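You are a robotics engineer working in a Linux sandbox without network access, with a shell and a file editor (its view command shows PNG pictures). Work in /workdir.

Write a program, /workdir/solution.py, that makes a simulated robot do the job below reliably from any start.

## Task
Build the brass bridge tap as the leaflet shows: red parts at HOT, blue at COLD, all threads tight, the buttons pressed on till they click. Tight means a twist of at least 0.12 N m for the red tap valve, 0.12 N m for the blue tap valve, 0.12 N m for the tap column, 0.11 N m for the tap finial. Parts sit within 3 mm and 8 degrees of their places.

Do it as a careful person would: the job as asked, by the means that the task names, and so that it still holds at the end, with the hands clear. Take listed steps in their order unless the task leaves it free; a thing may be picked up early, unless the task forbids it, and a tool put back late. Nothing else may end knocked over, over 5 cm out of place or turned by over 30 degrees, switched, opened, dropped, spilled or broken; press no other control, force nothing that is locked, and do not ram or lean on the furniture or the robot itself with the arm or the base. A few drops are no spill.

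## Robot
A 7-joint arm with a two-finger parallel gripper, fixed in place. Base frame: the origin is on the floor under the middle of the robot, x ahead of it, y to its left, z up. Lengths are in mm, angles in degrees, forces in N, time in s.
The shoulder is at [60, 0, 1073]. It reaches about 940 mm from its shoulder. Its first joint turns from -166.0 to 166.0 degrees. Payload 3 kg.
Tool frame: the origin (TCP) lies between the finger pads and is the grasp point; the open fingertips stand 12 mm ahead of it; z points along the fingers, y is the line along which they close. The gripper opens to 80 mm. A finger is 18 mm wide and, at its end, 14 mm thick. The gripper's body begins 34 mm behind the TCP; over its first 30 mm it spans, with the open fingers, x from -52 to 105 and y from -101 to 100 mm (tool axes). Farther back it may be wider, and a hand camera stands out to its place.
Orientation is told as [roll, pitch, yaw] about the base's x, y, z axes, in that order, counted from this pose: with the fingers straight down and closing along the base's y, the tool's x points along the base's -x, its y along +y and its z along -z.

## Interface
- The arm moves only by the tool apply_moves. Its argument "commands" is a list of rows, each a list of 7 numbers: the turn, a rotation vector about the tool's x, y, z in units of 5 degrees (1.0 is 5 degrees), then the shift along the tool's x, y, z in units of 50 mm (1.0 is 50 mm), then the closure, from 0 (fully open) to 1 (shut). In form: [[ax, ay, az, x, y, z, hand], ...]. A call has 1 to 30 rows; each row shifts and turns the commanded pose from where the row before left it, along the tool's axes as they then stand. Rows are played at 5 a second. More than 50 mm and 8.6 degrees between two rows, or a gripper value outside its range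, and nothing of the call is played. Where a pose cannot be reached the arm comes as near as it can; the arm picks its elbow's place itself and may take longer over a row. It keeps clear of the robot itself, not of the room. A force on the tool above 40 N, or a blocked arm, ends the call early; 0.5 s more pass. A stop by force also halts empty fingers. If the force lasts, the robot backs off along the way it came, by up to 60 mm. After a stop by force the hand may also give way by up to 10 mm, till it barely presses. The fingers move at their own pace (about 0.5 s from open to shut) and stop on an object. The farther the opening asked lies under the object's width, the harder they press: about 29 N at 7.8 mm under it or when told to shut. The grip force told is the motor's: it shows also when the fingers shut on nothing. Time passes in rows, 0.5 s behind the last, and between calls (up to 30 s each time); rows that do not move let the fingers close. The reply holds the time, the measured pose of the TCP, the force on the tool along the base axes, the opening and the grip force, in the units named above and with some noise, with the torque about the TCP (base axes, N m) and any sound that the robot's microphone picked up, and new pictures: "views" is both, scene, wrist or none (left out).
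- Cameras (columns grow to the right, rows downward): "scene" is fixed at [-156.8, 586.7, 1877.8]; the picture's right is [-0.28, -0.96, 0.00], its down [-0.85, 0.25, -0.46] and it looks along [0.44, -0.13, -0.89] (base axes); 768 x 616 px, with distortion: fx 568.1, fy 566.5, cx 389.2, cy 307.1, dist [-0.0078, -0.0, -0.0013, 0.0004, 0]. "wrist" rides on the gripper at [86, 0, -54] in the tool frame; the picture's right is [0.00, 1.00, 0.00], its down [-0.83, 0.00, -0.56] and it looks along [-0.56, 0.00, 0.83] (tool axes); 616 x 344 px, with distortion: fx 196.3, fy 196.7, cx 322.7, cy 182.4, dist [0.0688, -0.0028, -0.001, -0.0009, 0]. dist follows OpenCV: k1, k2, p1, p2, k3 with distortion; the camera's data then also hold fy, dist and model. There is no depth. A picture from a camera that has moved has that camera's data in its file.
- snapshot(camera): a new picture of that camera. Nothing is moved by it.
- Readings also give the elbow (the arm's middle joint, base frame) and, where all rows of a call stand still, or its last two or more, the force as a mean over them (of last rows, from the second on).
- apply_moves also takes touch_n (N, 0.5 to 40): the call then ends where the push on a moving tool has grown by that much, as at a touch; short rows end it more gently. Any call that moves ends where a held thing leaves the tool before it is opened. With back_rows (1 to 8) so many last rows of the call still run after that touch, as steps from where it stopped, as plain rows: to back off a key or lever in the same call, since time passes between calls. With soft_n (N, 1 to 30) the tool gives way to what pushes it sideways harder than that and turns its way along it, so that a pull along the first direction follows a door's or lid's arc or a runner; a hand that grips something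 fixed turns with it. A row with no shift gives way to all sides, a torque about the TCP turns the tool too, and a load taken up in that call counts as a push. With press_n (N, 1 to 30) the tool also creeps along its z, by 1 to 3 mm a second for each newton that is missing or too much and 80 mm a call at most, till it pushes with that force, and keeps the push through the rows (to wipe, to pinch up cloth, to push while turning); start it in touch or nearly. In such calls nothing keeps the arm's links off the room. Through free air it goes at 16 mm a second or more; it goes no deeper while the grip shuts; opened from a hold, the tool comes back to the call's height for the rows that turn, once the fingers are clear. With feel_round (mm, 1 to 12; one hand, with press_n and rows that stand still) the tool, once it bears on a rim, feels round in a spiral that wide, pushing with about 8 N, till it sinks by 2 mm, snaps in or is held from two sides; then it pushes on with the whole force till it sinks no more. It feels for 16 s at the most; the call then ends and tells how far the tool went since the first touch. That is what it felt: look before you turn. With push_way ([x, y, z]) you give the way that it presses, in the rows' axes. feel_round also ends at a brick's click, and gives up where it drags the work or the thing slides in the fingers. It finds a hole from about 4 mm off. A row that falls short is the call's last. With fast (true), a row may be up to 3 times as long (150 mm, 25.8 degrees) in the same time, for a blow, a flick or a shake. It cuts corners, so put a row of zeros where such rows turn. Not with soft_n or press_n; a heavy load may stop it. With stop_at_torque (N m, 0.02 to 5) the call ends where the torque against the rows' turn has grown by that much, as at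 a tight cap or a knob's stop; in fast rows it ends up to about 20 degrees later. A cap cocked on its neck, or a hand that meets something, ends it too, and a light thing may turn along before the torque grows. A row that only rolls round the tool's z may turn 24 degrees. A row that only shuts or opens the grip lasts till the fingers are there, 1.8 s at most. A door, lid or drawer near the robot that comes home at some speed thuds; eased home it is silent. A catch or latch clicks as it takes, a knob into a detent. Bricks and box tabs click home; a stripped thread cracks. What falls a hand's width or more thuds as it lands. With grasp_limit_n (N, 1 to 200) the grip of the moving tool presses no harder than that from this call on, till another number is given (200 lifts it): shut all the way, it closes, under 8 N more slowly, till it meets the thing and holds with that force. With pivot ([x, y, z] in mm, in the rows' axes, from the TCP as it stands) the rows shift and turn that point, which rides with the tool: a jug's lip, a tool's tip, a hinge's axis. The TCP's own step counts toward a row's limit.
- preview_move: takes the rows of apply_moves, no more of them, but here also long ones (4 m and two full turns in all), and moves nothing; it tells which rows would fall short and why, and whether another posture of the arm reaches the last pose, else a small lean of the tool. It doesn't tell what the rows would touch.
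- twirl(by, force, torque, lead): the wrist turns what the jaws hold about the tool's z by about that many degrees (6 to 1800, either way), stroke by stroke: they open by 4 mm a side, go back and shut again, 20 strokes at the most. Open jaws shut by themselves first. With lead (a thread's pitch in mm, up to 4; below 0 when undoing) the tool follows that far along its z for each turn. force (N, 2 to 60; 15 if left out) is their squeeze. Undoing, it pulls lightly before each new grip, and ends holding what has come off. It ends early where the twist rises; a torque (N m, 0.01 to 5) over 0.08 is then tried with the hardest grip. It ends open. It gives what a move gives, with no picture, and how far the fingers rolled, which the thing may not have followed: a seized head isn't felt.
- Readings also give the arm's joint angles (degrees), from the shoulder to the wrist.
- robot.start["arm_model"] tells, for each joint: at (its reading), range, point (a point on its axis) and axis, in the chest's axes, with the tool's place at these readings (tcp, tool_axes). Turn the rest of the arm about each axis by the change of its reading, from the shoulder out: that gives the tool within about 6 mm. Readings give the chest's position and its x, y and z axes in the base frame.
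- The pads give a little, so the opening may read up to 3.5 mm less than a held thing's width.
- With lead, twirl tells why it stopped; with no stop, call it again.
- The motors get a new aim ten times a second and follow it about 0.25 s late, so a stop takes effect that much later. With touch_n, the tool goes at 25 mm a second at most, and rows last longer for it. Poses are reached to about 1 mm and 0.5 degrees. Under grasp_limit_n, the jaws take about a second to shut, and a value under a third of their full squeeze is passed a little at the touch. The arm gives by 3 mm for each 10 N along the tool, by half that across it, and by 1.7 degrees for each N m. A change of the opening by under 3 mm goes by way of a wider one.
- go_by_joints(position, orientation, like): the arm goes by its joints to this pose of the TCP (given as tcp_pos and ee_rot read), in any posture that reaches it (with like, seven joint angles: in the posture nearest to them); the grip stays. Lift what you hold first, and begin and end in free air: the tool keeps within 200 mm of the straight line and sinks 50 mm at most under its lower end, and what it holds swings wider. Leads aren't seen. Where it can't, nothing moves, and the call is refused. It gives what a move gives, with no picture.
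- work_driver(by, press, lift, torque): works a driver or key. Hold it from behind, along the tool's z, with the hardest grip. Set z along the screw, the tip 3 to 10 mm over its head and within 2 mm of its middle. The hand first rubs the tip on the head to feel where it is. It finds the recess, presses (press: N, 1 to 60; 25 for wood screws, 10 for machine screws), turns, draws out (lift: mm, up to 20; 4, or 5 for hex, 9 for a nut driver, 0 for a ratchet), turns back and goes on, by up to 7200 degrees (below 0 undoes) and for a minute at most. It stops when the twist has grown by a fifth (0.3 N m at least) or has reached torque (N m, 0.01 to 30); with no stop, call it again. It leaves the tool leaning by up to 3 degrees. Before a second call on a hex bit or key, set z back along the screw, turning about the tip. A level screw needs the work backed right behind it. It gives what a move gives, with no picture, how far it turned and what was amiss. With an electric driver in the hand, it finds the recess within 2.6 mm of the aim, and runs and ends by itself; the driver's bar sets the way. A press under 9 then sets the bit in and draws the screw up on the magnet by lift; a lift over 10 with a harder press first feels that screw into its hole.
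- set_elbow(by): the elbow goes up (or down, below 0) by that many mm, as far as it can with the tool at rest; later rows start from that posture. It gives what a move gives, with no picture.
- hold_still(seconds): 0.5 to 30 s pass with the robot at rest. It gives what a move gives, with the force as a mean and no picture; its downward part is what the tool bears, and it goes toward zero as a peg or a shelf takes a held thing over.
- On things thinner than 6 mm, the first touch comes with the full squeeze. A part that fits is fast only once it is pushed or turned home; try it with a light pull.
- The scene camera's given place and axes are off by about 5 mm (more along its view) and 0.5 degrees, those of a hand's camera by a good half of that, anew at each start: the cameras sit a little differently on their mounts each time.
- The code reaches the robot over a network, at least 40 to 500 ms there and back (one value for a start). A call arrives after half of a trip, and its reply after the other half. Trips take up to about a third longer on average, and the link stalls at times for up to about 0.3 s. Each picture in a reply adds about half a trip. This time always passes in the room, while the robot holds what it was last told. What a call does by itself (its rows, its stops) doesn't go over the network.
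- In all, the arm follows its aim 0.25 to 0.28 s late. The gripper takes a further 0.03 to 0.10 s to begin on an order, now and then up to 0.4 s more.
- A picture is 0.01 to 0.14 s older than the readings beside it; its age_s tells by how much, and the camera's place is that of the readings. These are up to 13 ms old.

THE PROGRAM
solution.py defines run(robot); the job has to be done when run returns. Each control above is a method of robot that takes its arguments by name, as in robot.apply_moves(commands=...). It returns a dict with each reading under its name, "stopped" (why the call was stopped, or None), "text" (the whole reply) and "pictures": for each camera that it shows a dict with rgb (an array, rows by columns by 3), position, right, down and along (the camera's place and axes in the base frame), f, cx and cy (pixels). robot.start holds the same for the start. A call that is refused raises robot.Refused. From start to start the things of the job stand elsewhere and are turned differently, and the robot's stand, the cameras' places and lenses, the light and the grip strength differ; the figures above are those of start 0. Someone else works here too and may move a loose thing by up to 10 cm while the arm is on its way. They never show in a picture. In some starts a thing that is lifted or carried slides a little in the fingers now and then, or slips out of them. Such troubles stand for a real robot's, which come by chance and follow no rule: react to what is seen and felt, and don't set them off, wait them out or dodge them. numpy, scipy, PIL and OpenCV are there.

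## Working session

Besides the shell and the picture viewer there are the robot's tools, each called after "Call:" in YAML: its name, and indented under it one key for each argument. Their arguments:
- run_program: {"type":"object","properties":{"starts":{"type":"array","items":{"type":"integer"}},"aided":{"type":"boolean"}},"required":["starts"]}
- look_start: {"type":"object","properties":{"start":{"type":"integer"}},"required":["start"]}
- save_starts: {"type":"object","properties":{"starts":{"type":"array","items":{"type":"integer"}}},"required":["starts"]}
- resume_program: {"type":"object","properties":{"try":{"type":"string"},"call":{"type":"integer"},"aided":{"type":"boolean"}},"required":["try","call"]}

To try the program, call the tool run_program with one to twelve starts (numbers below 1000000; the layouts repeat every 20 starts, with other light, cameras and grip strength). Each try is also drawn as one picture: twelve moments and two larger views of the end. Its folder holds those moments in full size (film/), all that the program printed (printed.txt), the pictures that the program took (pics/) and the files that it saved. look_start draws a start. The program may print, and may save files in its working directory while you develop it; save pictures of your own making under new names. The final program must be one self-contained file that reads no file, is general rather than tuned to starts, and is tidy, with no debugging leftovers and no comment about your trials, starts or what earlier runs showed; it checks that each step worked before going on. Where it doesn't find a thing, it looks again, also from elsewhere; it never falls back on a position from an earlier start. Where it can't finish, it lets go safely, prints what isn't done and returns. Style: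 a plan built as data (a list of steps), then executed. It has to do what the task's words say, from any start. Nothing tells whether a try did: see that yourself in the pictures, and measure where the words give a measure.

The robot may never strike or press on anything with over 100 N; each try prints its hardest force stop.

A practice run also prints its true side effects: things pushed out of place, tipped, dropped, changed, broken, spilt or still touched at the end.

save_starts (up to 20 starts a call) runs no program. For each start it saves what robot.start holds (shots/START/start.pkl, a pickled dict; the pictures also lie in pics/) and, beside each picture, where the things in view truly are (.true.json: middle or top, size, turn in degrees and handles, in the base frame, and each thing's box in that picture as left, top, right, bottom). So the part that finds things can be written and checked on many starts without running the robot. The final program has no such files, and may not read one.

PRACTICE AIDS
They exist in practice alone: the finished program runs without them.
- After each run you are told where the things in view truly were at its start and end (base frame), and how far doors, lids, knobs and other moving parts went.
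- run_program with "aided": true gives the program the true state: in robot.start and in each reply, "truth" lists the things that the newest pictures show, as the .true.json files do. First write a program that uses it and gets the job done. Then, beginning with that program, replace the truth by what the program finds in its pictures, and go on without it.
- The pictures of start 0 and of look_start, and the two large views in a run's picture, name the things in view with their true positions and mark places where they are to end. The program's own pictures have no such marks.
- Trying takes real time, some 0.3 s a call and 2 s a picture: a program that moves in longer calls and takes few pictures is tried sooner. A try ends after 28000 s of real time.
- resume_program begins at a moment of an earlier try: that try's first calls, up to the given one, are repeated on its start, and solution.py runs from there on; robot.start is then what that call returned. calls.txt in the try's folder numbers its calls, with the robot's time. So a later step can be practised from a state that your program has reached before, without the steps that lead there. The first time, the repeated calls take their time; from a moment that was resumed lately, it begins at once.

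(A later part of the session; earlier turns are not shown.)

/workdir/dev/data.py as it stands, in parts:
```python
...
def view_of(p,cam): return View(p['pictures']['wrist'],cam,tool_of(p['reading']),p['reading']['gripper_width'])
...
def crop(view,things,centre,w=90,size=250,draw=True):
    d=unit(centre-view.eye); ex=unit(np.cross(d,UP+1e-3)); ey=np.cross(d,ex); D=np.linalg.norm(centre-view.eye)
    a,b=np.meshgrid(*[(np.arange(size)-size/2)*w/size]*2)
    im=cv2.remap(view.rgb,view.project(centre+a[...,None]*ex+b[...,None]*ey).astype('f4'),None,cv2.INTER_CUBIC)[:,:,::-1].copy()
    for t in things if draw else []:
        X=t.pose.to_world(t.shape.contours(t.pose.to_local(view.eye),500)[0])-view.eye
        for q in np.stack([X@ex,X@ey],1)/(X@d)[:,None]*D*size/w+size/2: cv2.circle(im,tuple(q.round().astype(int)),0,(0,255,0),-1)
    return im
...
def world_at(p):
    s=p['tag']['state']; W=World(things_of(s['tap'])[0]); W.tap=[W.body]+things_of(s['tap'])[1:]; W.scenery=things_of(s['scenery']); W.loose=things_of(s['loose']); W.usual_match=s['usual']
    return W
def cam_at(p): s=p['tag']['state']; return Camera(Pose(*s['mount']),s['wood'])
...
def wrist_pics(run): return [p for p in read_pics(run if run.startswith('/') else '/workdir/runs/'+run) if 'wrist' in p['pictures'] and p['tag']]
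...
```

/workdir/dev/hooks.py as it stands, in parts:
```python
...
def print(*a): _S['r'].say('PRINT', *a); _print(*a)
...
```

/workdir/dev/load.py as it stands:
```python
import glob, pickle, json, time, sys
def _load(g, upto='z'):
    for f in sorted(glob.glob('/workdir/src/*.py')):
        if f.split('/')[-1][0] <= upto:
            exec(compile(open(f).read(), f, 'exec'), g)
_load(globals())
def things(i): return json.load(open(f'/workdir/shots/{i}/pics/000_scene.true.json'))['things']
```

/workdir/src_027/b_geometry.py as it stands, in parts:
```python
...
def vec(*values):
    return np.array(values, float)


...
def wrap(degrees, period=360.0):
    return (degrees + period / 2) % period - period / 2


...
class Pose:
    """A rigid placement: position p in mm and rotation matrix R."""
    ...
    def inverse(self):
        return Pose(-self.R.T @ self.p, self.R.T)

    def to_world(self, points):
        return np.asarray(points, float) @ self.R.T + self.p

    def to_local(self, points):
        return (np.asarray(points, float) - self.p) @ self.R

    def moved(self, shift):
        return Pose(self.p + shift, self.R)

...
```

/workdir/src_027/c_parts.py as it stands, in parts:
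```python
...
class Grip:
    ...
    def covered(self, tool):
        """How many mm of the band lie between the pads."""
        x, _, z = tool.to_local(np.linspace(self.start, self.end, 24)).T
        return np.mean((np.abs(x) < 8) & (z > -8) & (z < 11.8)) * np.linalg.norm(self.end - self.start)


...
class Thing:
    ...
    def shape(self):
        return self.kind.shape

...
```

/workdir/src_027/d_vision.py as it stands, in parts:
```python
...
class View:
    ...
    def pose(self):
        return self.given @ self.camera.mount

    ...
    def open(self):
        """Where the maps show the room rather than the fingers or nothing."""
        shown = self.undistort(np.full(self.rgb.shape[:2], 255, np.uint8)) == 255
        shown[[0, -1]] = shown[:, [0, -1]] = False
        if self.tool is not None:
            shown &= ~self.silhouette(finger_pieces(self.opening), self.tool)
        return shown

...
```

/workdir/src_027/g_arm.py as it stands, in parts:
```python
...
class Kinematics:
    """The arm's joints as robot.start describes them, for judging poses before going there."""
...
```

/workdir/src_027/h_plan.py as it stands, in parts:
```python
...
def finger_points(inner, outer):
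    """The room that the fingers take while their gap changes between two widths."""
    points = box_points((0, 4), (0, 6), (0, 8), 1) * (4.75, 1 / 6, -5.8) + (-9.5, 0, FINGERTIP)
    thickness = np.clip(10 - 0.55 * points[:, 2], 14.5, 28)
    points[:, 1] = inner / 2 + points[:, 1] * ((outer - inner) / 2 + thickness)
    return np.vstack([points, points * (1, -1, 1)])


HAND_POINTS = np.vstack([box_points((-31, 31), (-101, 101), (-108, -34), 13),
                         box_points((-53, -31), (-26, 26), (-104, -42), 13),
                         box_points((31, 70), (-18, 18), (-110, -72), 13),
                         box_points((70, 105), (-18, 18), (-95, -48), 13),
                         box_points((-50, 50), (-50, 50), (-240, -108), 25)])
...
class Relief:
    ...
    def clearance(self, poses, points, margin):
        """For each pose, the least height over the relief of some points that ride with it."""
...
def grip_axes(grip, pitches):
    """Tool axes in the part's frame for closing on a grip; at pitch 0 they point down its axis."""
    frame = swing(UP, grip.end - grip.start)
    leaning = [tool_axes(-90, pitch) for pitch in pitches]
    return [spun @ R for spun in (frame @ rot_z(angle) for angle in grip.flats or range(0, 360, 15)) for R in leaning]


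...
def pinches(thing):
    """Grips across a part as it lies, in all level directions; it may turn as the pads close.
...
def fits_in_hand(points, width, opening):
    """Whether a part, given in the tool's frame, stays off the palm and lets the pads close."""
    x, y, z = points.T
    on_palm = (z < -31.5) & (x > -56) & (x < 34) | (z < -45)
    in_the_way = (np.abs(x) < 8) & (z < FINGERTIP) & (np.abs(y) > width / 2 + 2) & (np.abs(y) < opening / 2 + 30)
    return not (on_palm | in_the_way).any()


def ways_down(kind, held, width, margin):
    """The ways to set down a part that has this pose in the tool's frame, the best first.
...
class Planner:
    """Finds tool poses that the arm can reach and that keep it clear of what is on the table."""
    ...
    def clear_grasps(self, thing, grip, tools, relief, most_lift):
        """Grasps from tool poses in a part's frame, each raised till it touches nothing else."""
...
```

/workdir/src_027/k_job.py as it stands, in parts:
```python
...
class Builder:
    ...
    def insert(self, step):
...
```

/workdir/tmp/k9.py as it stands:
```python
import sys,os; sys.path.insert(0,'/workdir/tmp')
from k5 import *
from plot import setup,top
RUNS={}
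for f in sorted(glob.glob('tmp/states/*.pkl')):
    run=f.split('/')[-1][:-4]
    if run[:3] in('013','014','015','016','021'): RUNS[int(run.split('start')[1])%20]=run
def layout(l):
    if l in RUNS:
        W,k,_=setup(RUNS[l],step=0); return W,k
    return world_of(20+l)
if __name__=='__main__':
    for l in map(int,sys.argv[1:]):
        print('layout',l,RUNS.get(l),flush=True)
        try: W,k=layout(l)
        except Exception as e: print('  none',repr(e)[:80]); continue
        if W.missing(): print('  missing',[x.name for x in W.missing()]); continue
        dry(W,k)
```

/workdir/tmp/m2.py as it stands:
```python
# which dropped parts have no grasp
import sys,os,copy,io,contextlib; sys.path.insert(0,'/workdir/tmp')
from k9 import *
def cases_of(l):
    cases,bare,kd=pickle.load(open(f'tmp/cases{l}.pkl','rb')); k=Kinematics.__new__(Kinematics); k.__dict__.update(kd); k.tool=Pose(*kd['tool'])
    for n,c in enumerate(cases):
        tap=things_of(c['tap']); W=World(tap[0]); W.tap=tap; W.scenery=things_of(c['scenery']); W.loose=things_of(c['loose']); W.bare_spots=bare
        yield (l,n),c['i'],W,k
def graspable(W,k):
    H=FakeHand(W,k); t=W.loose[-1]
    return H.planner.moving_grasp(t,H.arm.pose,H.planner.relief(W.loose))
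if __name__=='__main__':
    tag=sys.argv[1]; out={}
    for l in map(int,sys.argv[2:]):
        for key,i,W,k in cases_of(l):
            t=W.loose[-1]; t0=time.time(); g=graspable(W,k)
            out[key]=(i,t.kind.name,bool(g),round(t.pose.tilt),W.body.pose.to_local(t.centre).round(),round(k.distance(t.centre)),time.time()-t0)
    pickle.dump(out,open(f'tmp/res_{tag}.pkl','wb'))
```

View /workdir/runs/027_start86/film.png

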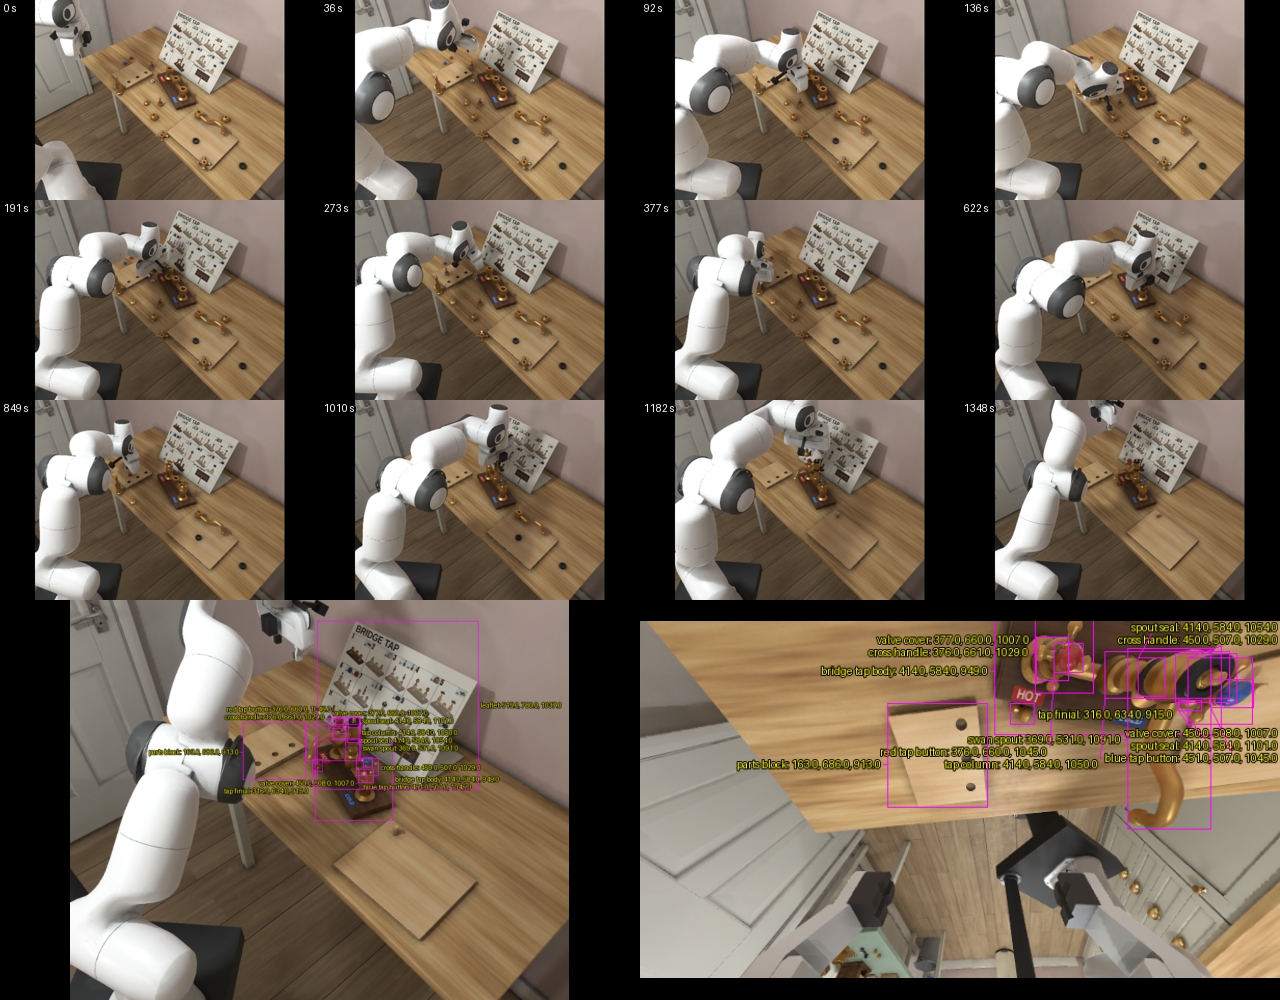

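```bash
cd /workdir && cat dev/data.py | head -80; cat tmp/m8.py | head -90
```

```text
import sys; sys.path.insert(0,'/workdir/dev')
from load import *
from logrobot import read_pics
np.set_printoptions(suppress=True,linewidth=200)
NAMES={'bridge tap body':BODY,'valve seat':SEAT,'valve cover':COVER,'cross handle':HANDLE,'spout seal':SEAL,'swan spout':SPOUT,'red tap valve':RED_VALVE,'blue tap valve':BLUE_VALVE,
 'red tap button':RED_BUTTON,'blue tap button':BLUE_BUTTON,'tap column':COLUMN,'tap finial':FINIAL,'parts block':BLOCK,'parts board':BOARD,'leaflet':LEAFLET}
def tool_of(rd): return Pose(rd['tcp_pos'],Rotation.from_euler('xyz',rd['ee_rot'],degrees=True).as_matrix()@DOWNWARD)
def view_of(p,cam): return View(p['pictures']['wrist'],cam,tool_of(p['reading']),p['reading']['gripper_width'])
def survey_views(n,cam): return [view_of(p,cam) for p in read_pics(f'/workdir/runs/011_start{n}')[:13]]
def grid(ims,n):
    ims=list(ims); ims+=[np.zeros_like(ims[0])]*(-len(ims)%n)
    return np.vstack([np.hstack(ims[k:k+n]) for k in range(0,len(ims),n)])
def paint(view):
    col=np.array([(0,200,255),(0,0,0),(255,255,255),(90,90,90),(0,0,255),(255,80,0),(120,0,120),(0,90,0)],'f4')
    return np.clip(np.tensordot(np.maximum(view.evidence,0)/100,col,(0,0)),0,255).astype('u1')
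def outline(view,things,im=None,col=(0,255,0)):
    im=view.rgb[:,:,::-1].copy() if im is None else im
    z=im.shape[1]/view.rgb.shape[1]
    for t in things:
        X=t.shape.contours(t.pose.to_local(view.eye),600)[0]
        for q in view.project(t.pose.to_world(X)):
            if abs(q).max()<2000: cv2.circle(im,tuple(((q+0.5)*z-0.5).round().astype(int)),0,col,-1)
    return im
def crop(view,things,centre,w=90,size=250,draw=True):
    d=unit(centre-view.eye); ex=unit(np.cross(d,UP+1e-3)); ey=np.cross(d,ex); D=np.linalg.norm(centre-view.eye)
    a,b=np.meshgrid(*[(np.arange(size)-size/2)*w/size]*2)
    im=cv2.remap(view.rgb,view.project(centre+a[...,None]*ex+b[...,None]*ey).astype('f4'),None,cv2.INTER_CUBIC)[:,:,::-1].copy()
    for t in things if draw else []:
        X=t.pose.to_world(t.shape.contours(t.pose.to_local(view.eye),500)[0])-view.eye
        for q in np.stack([X@ex,X@ey],1)/(X@d)[:,None]*D*size/w+size/2: cv2.circle(im,tuple(q.round().astype(int)),0,(0,255,0),-1)
    return im
KN={k.name:k for k in PARTS+[BODY,LEAFLET,BOARD,BLOCK,PEG]}
def ortho(R): return Rotation.from_matrix(R).as_matrix()
def things_of(ts): return [Thing(KN[a],Pose(b,ortho(c))) for a,b,c in ts]
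def world_at(p):
    s=p['tag']['state']; W=World(things_of(s['tap'])[0]); W.tap=[W.body]+things_of(s['tap'])[1:]; W.scenery=things_of(s['scenery']); W.loose=things_of(s['loose']); W.usual_match=s['usual']
    return W
def cam_at(p): s=p['tag']['state']; return Camera(Pose(*s['mount']),s['wood'])
def held_at(p): h=things_of(p['tag']['state']['held']); return h[0] if h else None
def wrist_pics(run): return [p for p in read_pics(run if run.startswith('/') else '/workdir/runs/'+run) if 'wrist' in p['pictures'] and p['tag']]
def label(im,s): cv2.putText(im,str(s),(2,12),0,0.4,(0,255,255),1); return im
def vs_truth(t,truth):
    c=[u for u in truth if NAMES.get(u['name']) is t.kind]
    if not c: return 999,0,None
    u=min(c,key=lambda u:np.linalg.norm(t.centre-u['centre'])); tt=min(u['tilt'],180-u['tilt']) if t.kind.flips else u['tilt']
    return np.linalg.norm((t.centre-u['centre']-vec(.7,0,.3))*(1,1,0.5)),t.pose.tilt-tt,u
import sys; sys.path.insert(0,'/workdir/tmp')
from m2 import *
R={}
for t in sys.argv[2:]: R.update(pickle.load(open(f'tmp/res_{t}.pkl','rb')))
pick=[k for k,v in R.items() if not v[2] and v[1]==sys.argv[1]]
ims=[]
for l in sorted({k[0] for k in pick}):
    for key,i,W,k in cases_of(l):
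        if key in pick:
            t=W.loose.pop(); im=top(W,centre=t.centre,span=400,size=200,spots=False); c=t.centre
            for P in t.surface: cv2.circle(im,(int(100-(P[1]-c[1])/2),int(100-(P[0]-c[0])/2)),0,(255,0,255),-1)
            cv2.putText(im,f'{key} t{t.pose.tilt:.0f} r{R[key][5]} z{t.surface[:,2].min()-W.floor:.0f}',(2,12),0,0.38,(0,120,0),1); im[0]=im[:,0]=0; ims.append(im)
cv2.imwrite('tmp/bad.png',grid(ims,6))
```

```bash
cd /workdir && cat tmp/m2.py; cat tmp/m1.py | head -70; ls tmp/res_*; cat dev/load.py; cat tmp/m7.py | head -30
```

```text
# which dropped parts have no grasp
import sys,os,copy,io,contextlib; sys.path.insert(0,'/workdir/tmp')
from k9 import *
def cases_of(l):
    cases,bare,kd=pickle.load(open(f'tmp/cases{l}.pkl','rb')); k=Kinematics.__new__(Kinematics); k.__dict__.update(kd); k.tool=Pose(*kd['tool'])
    for n,c in enumerate(cases):
        tap=things_of(c['tap']); W=World(tap[0]); W.tap=tap; W.scenery=things_of(c['scenery']); W.loose=things_of(c['loose']); W.bare_spots=bare
        yield (l,n),c['i'],W,k
def graspable(W,k):
    H=FakeHand(W,k); t=W.loose[-1]
    return H.planner.moving_grasp(t,H.arm.pose,H.planner.relief(W.loose))
if __name__=='__main__':
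    tag=sys.argv[1]; out={}
    for l in map(int,sys.argv[2:]):
        for key,i,W,k in cases_of(l):
            t=W.loose[-1]; t0=time.time(); g=graspable(W,k)
            out[key]=(i,t.kind.name,bool(g),round(t.pose.tilt),W.body.pose.to_local(t.centre).round(),round(k.distance(t.centre)),time.time()-t0)
    pickle.dump(out,open(f'tmp/res_{tag}.pkl','wb'))
# makes cases: the step's part dropped somewhere near its way to the post
import sys,os,copy,io,contextlib; sys.path.insert(0,'/workdir/tmp')
from k9 import *
def com(kind):
    s=kind.shape; v=dot(s.points,s.normals)*s.area/3
    return (s.points*0.75*v[:,None]).sum(0)/v.sum()
def resting(kind,rng):
    h=kind.shape.hull-com(kind); d=unit(rng.normal(size=3)); f=lambda d:(h@d.T).max(0)
    for r in (0.15,0.15,0.05,0.02,0.005):
        for _ in range(25):
            c=unit(d+r*rng.normal(size=(12,3))*0.5); v=f(c)
            if v.min()<f(d): d=c[v.argmin()]
    return rot_z(rng.uniform(0,360))@swing(d,-UP)
def dump(ts): return [(t.kind.name,t.pose.p,t.pose.R) for t in ts]
if __name__=='__main__':
  for l in map(int,sys.argv[1:]):
    rng=np.random.default_rng(l); W,k=layout(l); cases=[]
    for t in list(W.loose):
        if sum(u.kind is t.kind for u in W.loose)>t.kind.count and t.pose.tilt>50: W.loose.remove(t)
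    if W.missing(): print('layout',l,'missing'); continue
    H=FakeHand(W,k); B=Builder(H,PLAN); table=cKDTree(W.bare_spots)
    for i,step in enumerate(PLAN[:-1]):
        with contextlib.redirect_stdout(io.StringIO()):
            for a in range(4):
                try: B.make_room(step); break
                except Setback: pass
            B.fetch(step)
        a,b=H.arm.pose.p,step.pose(W.body,0).p; rel=H.planner.relief()
        low=Relief([],W.floor,W.body.pose.p)
        for t in W.things:
            P=t.surface; P=P[P[:,2]<W.floor+100]; np.maximum.at(low.heights,low.grid.index(P),P[:,2].astype('f4'))
        for trial in range(8):
            for _ in range(300):
                R=resting(step.kind,rng); c=a+(b-a)*rng.uniform()+rng.normal(size=3)*60
                u=Thing(step.kind,Pose(c-R@step.kind.shape.centre,R)); z=W.support(c); u.pose=u.pose.moved((z-u.surface[:,2].min())*UP)
                def free(u):
                    P=u.surface[::2]; return (P[:,2]-low.under(P,1.5)).min()>-0.7 and (P[:,2]-W.support(P)).min()>-0.7 and W.support(u.centre)==z
                if free(u) and (table.query(u.centre)[0]<90 or z>W.floor): break
            else: continue
            if trial%2:
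                d=level(rng.uniform(0,360))
                for _ in range(100):
                    v=Thing(u.kind,u.pose.moved(d))
                    if not free(v): break
                    u=v
            cases.append(dict(l=l,i=i,tap=dump(W.tap),scenery=dump(W.scenery),loose=dump(W.loose+[u])))
        H.held=None; B.note(step,step.pose(W.body,step.home,B.ahead(step))); B.fast.add(step)
    pickle.dump((cases,W.bare_spots,{a:(v if not isinstance(v,Pose) else (v.p,v.R)) for a,v in k.__dict__.items()}),open(f'tmp/cases{l}.pkl','wb')); print('layout',l,len(cases),flush=True)
tmp/res_a0.pkl
tmp/res_a1.pkl
tmp/res_b0.pkl
tmp/res_b1.pkl
tmp/res_c0.pkl
tmp/res_c1.pkl
import glob, pickle, json, time, sys
def _load(g, upto='z'):
    for f in sorted(glob.glob('/workdir/src/*.py')):
        if f.split('/')[-1][0] <= upto:
            exec(compile(open(f).read(), f, 'exec'), g)
_load(globals())
def things(i): return json.load(open(f'/workdir/shots/{i}/pics/000_scene.true.json'))['things']
import sys; sys.path.insert(0,'/workdir/tmp')
from m2 import *
key,i,W,k=[c for c in cases_of(10) if c[1]==14][0]
print(W.body.pose.p,W.body.pose.yaw,W.one(BOARD).pose.p,W.one(BOARD).pose.yaw)
ims=[]
for yaw in range(0,360,30):
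    R=rot_z(yaw)@turn(vec(0,1,0),106); t=Thing(FINIAL,Pose(vec(391,486,914)-R@FINIAL.shape.centre,R)); t.pose=t.pose.moved((W.floor-t.surface[:,2].min())*UP)
    for _ in range(10):
        P=t.surface; bad=P[:,2]<W.support(P)-0.5
        if bad.any(): t.pose=t.pose.moved(unit((t.centre-P[bad].mean(0))*(1,1,0)))
    W.loose=[t]; t0=time.time(); g=graspable(W,k)
    if g:
        T=t.pose@g.tool; print(yaw,'pinch' if g.grip.flats else 'band',f'w={g.grip.width:.0f} open={g.opening:.0f} skew={g.grip.cost:.1f} cost={g.cost:.0f} lean={angle_between(T.axis,-UP):.0f} to axis {angle_between(T.R[:,1],t.pose.axis):.0f} cpu={time.time()-t0:.1f}')
    else: print(yaw,None)
```

```bash
cd /workdir && cat > tmp/n1.py <<'E'
import sys,pickle; sys.path.insert(0,'/workdir/dev')
from data import *
run='027_start86'
P=wrist_pics(run); p=[q for q in P if q['n']>=566][0]
W=world_at(p); K=Kinematics(pickle.load(open(f'runs/{run}/start.pkl','rb'))); pl=Planner(K,W)
t=W.loose[0]; print(t.kind.name, W.body.pose.to_local(t.centre), W.body.pose.R.T@t.pose.axis)
for s in W.scenery: print(s.kind.name, W.body.pose.to_local(s.centre).round(), wrap(s.pose.yaw-W.body.pose.yaw))
relief=pl.relief([t])
for grip in list(t.kind.grips)+list(pinches(t)):
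    out=[]
    for aside in (0,3.5,7):
        tools=[Pose(grip.middle-R@vec(x,0,d),R) for R in grip_axes(grip,range(-180,180,8)) for x in {-aside,aside} for d in (1,6)]
        gs=pl.clear_grasps(t,grip,tools,relief,16)
        cs=[ways_down(t.kind,g.tool.inverse(),grip.width,3)[0][0] for g in gs]
        out.append((len(gs),sum(c<400 for c in cs)))
    print(round(grip.width),grip.flats,out)
cv2.imwrite('tmp/a.png',np.hstack([crop(view_of(q,cam_at(q)),[t],t.centre,160,500) for q in P[-3:-1]]))
E
python tmp/n1.py
```

```text
finial [-87.02086575 -65.83504067  10.45670862] [-0.94611012  0.1946493  -0.25881905]
leaflet [-129.  171.  132.] 18.877746839069744
parts board [322. -15.   6.] -158.78811353552987
parts block [-202. -181.    9.] -160.98221812523417
peg [222.  21.  26.] -158.78811353552987
25 () [(0, 0), (0, 0), (0, 0)]
27 (0, 180) [(0, 0), (0, 0), (0, 0)]
27 (6, 186) [(0, 0), (0, 0), (0, 0)]
26 (12, 192) [(0, 0), (0, 0), (0, 0)]
26 (18, 198) [(0, 0), (0, 0), (0, 0)]
26 (24, 204) [(0, 0), (0, 0), (0, 0)]
26 (30, 210) [(0, 0), (0, 0), (0, 0)]
27 (36, 216) [(0, 0), (0, 0), (0, 0)]
27 (42, 222) [(0, 0), (0, 0), (0, 0)]
29 (48, 228) [(0, 0), (0, 0), (0, 0)]
31 (54, 234) [(0, 0), (0, 0), (0, 0)]
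33 (60, 240) [(0, 0), (0, 0), (0, 0)]
34 (66, 246) [(0, 0), (0, 0), (0, 0)]
36 (72, 252) [(0, 0), (0, 0), (0, 0)]
36 (78, 258) [(0, 0), (0, 0), (0, 0)]
37 (84, 264) [(0, 0), (0, 0), (0, 0)]
37 (90, 270) [(0, 0), (0, 0), (0, 0)]
37 (96, 276) [(0, 0), (0, 0), (0, 0)]
37 (102, 282) [(0, 0), (0, 0), (0, 0)]
37 (108, 288) [(0, 0), (0, 0), (0, 0)]
37 (114, 294) [(0, 0), (0, 0), (0, 0)]
37 (120, 300) [(0, 0), (0, 0), (0, 0)]
37 (126, 306) [(0, 0), (0, 0), (0, 0)]
37 (132, 312) [(0, 0), (0, 0), (0, 0)]
37 (138, 318) [(0, 0), (0, 0), (0, 0)]
36 (144, 324) [(0, 0), (0, 0), (0, 0)]
35 (150, 330) [(0, 0), (0, 0), (0, 0)]
34 (156, 336) [(0, 0), (0, 0), (0, 0)]
32 (162, 342) [(0, 0), (0, 0), (0, 0)]
30 (168, 348) [(0, 0), (0, 0), (0, 0)]
27 (174, 354) [(0, 0), (0, 0), (0, 0)]
```

View /workdir/tmp/a.png

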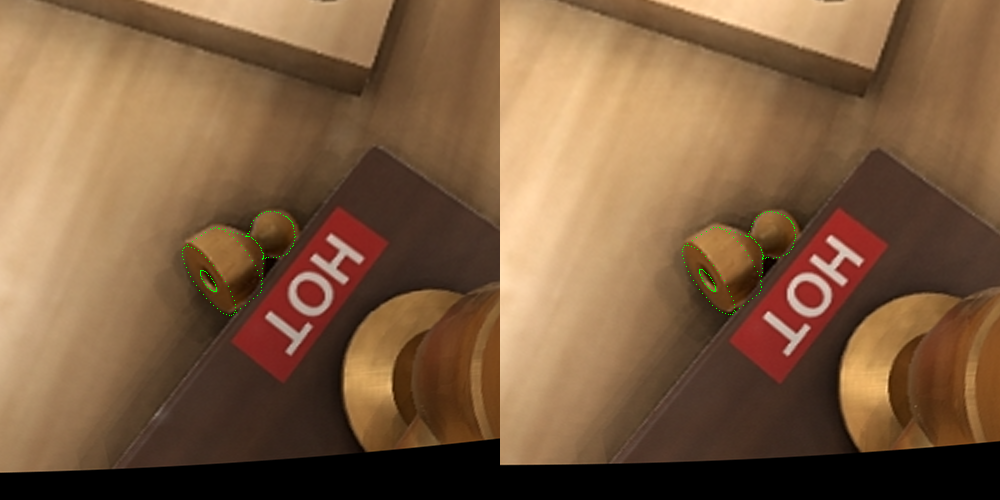

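```bash
cd /workdir && cat > tmp/n2.py <<'E'
import sys,pickle; sys.path.insert(0,'/workdir/dev')
from data import *
run='027_start86'
P=wrist_pics(run); p=[q for q in P if q['n']>=566][0]
W=world_at(p); K=Kinematics(pickle.load(open(f'runs/{run}/start.pkl','rb'))); pl=Planner(K,W)
t=W.loose[0]; relief=pl.relief([t]); B=W.body.pose
for grip in pinches(t):
    R=grip_axes(grip,[0])[0]; y=B.R.T@t.pose.R@R[:,1]
    if abs(y[0])<0.97: continue
    print('closing',y.round(2),'band',B.to_local(t.pose.to_world(grip.start)).round(1),B.to_local(t.pose.to_world(grip.end)).round(1))
    for pitch in (0,-24,24):
      for x in (-7,0,7):
        R=grip_axes(grip,[pitch])[0]; tool=Pose(grip.middle-R@vec(x,0,6),R); pose=t.pose@tool
        palm=relief.clearance([pose],HAND_POINTS,7)-4; f=relief.clearance([pose],finger_points(grip.width+3,grip.width+5),1.5)-1.5
        lift=max(0,-min(palm[0],f[0])); tl=tool.moved(lift*t.pose.R[2])
        print('  ',pitch,x,B.to_local(pose.p).round(1),'palm',palm.round(1),'fingers',f.round(1),'cov',round(grip.covered(tl),1),fits_in_hand(tl.to_local(t.shape.points[::5]),grip.width,grip.width+5))
E
python tmp/n2.py
```

```text
closing [-0.97  0.24 -0.  ] band [-85.4 -66.    1.8] [-85.4 -66.    9.8]
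   0 -7 [-87.1 -72.8  11.8] palm [-162.4] fingers [-25.5] cov 0.0 True
   0 0 [-85.4 -66.   11.8] palm [-161.6] fingers [-26.] cov 0.0 True
   0 7 [-83.8 -59.2  11.8] palm [-162.9] fingers [-26.] cov 0.0 True
   -24 -7 [-86.4 -69.8  14.1] palm [-171.1] fingers [-20.7] cov 0.0 True
   -24 0 [-84.9 -63.6  11.3] palm [-169.2] fingers [-29.1] cov 0.0 True
   -24 7 [-83.4 -57.4   8.4] palm [-170.4] fingers [-32.2] cov 0.0 True
   24 -7 [-87.5 -74.5   8.4] palm [-12.4] fingers [-23.9] cov 0.0 True
   24 0 [-86.  -68.3  11.3] palm [-9.6] fingers [-25.] cov 0.0 True
   24 7 [-84.5 -62.1  14.1] palm [-149.6] fingers [-24.] cov 0.0 True
closing [-0.99  0.13 -0.  ] band [-85.5 -66.5   2.9] [-85.5 -66.5  10.9]
   0 -7 [-86.4 -73.5  12.9] palm [-158.] fingers [-0.9] cov 0.0 True
   0 0 [-85.5 -66.5  12.9] palm [-153.] fingers [-24.7] cov 0.0 True
   0 7 [-84.6 -59.6  12.9] palm [-154.7] fingers [-24.9] cov 0.0 True
   -24 -7 [-86.  -70.5  15.2] palm [-160.3] fingers [-9.] cov 0.0 True
   -24 0 [-85.2 -64.1  12.4] palm [-159.9] fingers [-27.7] cov 0.0 True
   -24 7 [-84.3 -57.8   9.5] palm [-164.3] fingers [-31.1] cov 0.0 True
   24 -7 [-86.7 -75.3   9.5] palm [-144.2] fingers [-20.9] cov 0.0 True
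   24 0 [-85.8 -69.   12.4] palm [-148.8] fingers [-21.9] cov 0.0 True
   24 7 [-85.  -62.6  15.2] palm [-151.] fingers [-21.3] cov 0.0 True
closing [-1.    0.03 -0.  ] band [-85.3 -67.1   3.6] [-85.3 -67.1  11.6]
   0 -7 [-85.4 -74.1  13.6] palm [-153.9] fingers [-0.2] cov 0.0 True
   0 0 [-85.3 -67.1  13.6] palm [-153.1] fingers [-23.7] cov 0.0 True
   0 7 [-85.1 -60.1  13.6] palm [-156.4] fingers [-24.2] cov 0.0 True
   -24 -7 [-85.4 -71.1  16. ] palm [-152.] fingers [-1.] cov 0.0 True
   -24 0 [-85.2 -64.7  13.1] palm [-160.7] fingers [-16.4] cov 0.0 True
   -24 7 [-85.  -58.3  10.3] palm [-175.6] fingers [-30.1] cov 0.0 True
   24 -7 [-85.5 -76.   10.3] palm [-146.8] fingers [-6.3] cov 0.0 True
   24 0 [-85.3 -69.6  13.1] palm [-152.3] fingers [-19.2] cov 0.0 True
   24 7 [-85.1 -63.2  16. ] palm [-147.8] fingers [-18.8] cov 0.0 True
closing [-1.   -0.08  0.  ] band [-84.8 -67.7   4. ] [-84.8 -67.7  12. ]
   0 -7 [-84.2 -74.6  14. ] palm [-161.1] fingers [0.2] cov 0.0 True
   0 0 [-84.8 -67.7  14. ] palm [-153.6] fingers [-23.3] cov 0.0 True
   0 7 [-85.3 -60.7  14. ] palm [-159.4] fingers [-23.8] cov 0.0 True
   -24 -7 [-84.5 -71.6  16.3] palm [-158.3] fingers [-2.6] cov 0.0 True
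   -24 0 [-85.  -65.2  13.5] palm [-172.5] fingers [-21.3] cov 0.0 True
   -24 7 [-85.5 -58.9  10.6] palm [-184.8] fingers [-30.] cov 0.0 True
   24 -7 [-84.1 -76.5  10.6] palm [-166.7] fingers [-6.] cov 0.0 True
   24 0 [-84.6 -70.1  13.5] palm [-161.1] fingers [-19.4] cov 0.0 True
   24 7 [-85.1 -63.7  16.3] palm [-163.3] fingers [-19.9] cov 0.0 True
closing [-0.98 -0.18 -0.  ] band [-84.1 -68.1   4.4] [-84.1 -68.1  12.4]
   0 -7 [-82.9 -75.   14.4] palm [-172.] fingers [0.6] cov 0.0 True
   0 0 [-84.1 -68.1  14.4] palm [-171.2] fingers [-23.4] cov 0.0 True
   0 7 [-85.4 -61.2  14.4] palm [-166.4] fingers [-23.4] cov 0.0 True
   -24 -7 [-83.4 -72.   16.7] palm [-169.2] fingers [-7.5] cov 0.0 True
   -24 0 [-84.6 -65.7  13.9] palm [-181.5] fingers [-26.2] cov 0.0 True
   -24 7 [-85.7 -59.4  11. ] palm [-184.4] fingers [-29.6] cov 0.0 True
   24 -7 [-82.6 -76.8  11. ] palm [-177.7] fingers [-5.6] cov 0.0 True
   24 0 [-83.7 -70.5  13.9] palm [-182.4] fingers [-20.4] cov 0.0 True
   24 7 [-84.9 -64.2  16.7] palm [-185.2] fingers [-19.5] cov 0.0 True
```

```bash
cd /workdir && cat tmp/k9.py; sed -n 1,75p src/f_world.py; grep -n "def find_bare_spots" -A22 src/f_world.py; python - <<'E'
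import pickle,collections
R={}
for t in ('c0','c1'): R.update(pickle.load(open(f'tmp/res_{t}.pkl','rb')))
print(len(R),collections.Counter(v[1] for v in R.values() if not v[2]), sorted({k[0] for k in R}))
E
```

```text
import sys,os; sys.path.insert(0,'/workdir/tmp')
from k5 import *
from plot import setup,top
RUNS={}
for f in sorted(glob.glob('tmp/states/*.pkl')):
    run=f.split('/')[-1][:-4]
    if run[:3] in('013','014','015','016','021'): RUNS[int(run.split('start')[1])%20]=run
def layout(l):
    if l in RUNS:
        W,k,_=setup(RUNS[l],step=0); return W,k
    return world_of(20+l)
if __name__=='__main__':
    for l in map(int,sys.argv[1:]):
        print('layout',l,RUNS.get(l),flush=True)
        try: W,k=layout(l)
        except Exception as e: print('  none',repr(e)[:80]); continue
        if W.missing(): print('  missing',[x.name for x in W.missing()]); continue
        dry(W,k)
# ---------------------------------------------------------------- what is on the table

class World:
    """The tap as far as it is built, the scenery round it, and the parts that lie loose."""

    def __init__(self, body):
        self.body = body
        self.tap = [body]
        self.scenery = []
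        self.loose = []
        self.bare_spots = np.empty((0, 3))
        self.usual_match = 0.0

    @property
    def floor(self):
        return self.body.pose.p[2]

    @property
    def things(self):
        return self.tap + self.scenery + self.loose

    def one(self, kind):
        return next(thing for thing in self.things if thing.kind is kind)

    def move_tap(self, pose):
        before = self.body.pose.inverse()
        for thing in self.tap[1:]:
            thing.pose = pose @ (before @ thing.pose)
        self.body.pose = pose

    def support(self, points, inset=0.0):
        """Heights of the level surfaces under points, not counting a rim of this width."""
        sizes = {BODY: BASE_SIZE, BOARD: BOARD_SIZE, BLOCK: BLOCK_SIZE}
        heights = np.zeros(np.shape(points)[:-1])
        for thing in [self.body, *self.scenery]:
            if thing.kind in sizes:
                length, width, height = sizes[thing.kind]
                x, y, _ = thing.pose.to_local(points).T
                heights = np.maximum(heights, height * (outside(x, y, length, width) < -inset))
        return self.floor + heights

    def standing_spout(self, pose):
        """A spout's pose with its hub set on what is under it, and the ways in which it can then move."""
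        pose = Pose((*pose.p[:2], self.support(pose.p) + 1.8), rot_z(pose.yaw) @ turn(vec(0, 1, 0), pose.tilt))
        hinge = pose.R[:, 1]
        nodding = np.r_[np.radians(np.cross(hinge, pose.R @ SPOUT.shape.centre)), hinge]
        return pose, np.column_stack([SLIDE_AND_SPIN, nodding])

    def can_rest(self, thing):
        """Whether a part can stay as it is: on something, in nothing, and with its middle borne."""
        points = thing.surface[::2]
        if (points[:, 2] - self.support(points, 2.5)).min() < -2.5:
            return False
        touching = points[:, 2] < self.support(points, -1.5) + 1.8
        for other in self.things:
            if other.kind not in (BOARD, BLOCK) and other.near(thing.centre, thing.shape.radius):
                touching |= cKDTree(other.surface).query(points, distance_upper_bound=3)[0] < 3
        ways = circle(12).T
        return touching.any() and ((points[touching] - thing.centre)[:, :2] @ ways).max(0).min() > -1.5

    def missing(self):
        """The kinds of which some part is neither fitted nor known to lie somewhere."""
        return [kind for kind in PARTS if sum(thing.kind is kind for thing in self.things) < kind.count]

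    def explain(self, views, things):
        for view in views:
            view.forget()
            for thing in things:
                view.explain(thing, 7 if thing.kind is LEAFLET else 2.5)

    def find_scenery(self, views, robot_place):
        self.explain(views, self.tap)
        pose = spot_leaflet(views, Grid(self.body.pose.p, 520, 4.0), self.floor, robot_place)[1]
        self.scenery = [Thing(LEAFLET, pose)]
        fit_edges(self.scenery, views, SLIDE_AND_SPIN, (6, 4, 3, 2), self.tap)
91:    def find_bare_spots(self, views):
92-        """Places that show plain wood, well within the spread of the things and off the block's holes."""
93-        grid = Grid(self.body.pose.p, 650, 5.0)
94-        layers, _ = grid.mosaic(views, self.floor, lambda view: view.evidence[[WOOD]] / 100)
95-        rows, columns = np.nonzero(ndimage.minimum_filter(layers[0], 3)[::3, ::3] > 0.2)
96-        spots = np.insert(grid.place(3 * rows, 3 * columns), 2, self.floor, axis=1)
97-        certain = [thing for thing in self.things if thing.kind not in (SEAT, SEAL)]
98-        sides = ConvexHull(np.vstack([thing.pose.to_world(thing.shape.hull)[:, :2] for thing in certain])).equations
99-        x, y, _ = self.one(BLOCK).pose.to_local(spots).T
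100-        off_holes = (np.abs(x) < 12) | (outside(x, y, *BLOCK_SIZE[:2]) > 0)
101-        spots = spots[off_holes & ((spots[:, :2] @ sides[:, :2].T + sides[:, 2]).max(1) < -30)]
102-        self.bare_spots = np.column_stack([spots[:, :2], self.support(spots)])
103-
104-    def find_parts(self, views, place, reach):
105-        """Replaces what is believed of the loose parts round a place by what the views show.
106-
107-        A long part whose colours are still where they were comes first; off to the side, it is left as it is.
108-        """
109-        def in_review(point):
110-            return np.linalg.norm((point - place)[:2]) < reach and sum(view.shows(point) for view in views) > 1
111-        doubted = [thing for thing in self.loose if in_review(thing.centre)]
112-        self.loose = [thing for thing in self.loose if thing not in doubted]
113-        self.explain(views, self.things)
2280 Counter({'seal': 38, 'finial': 31, 'seat': 20, 'spout': 16, 'red button': 13, 'blue button': 12, 'red valve': 5, 'column': 5, 'cover': 2, 'blue valve': 2, 'handle': 1}) [0, 1, 2, 3, 4, 5, 6, 7, 8, 9, 10, 11, 12, 13, 14, 15, 16, 17, 18]
```

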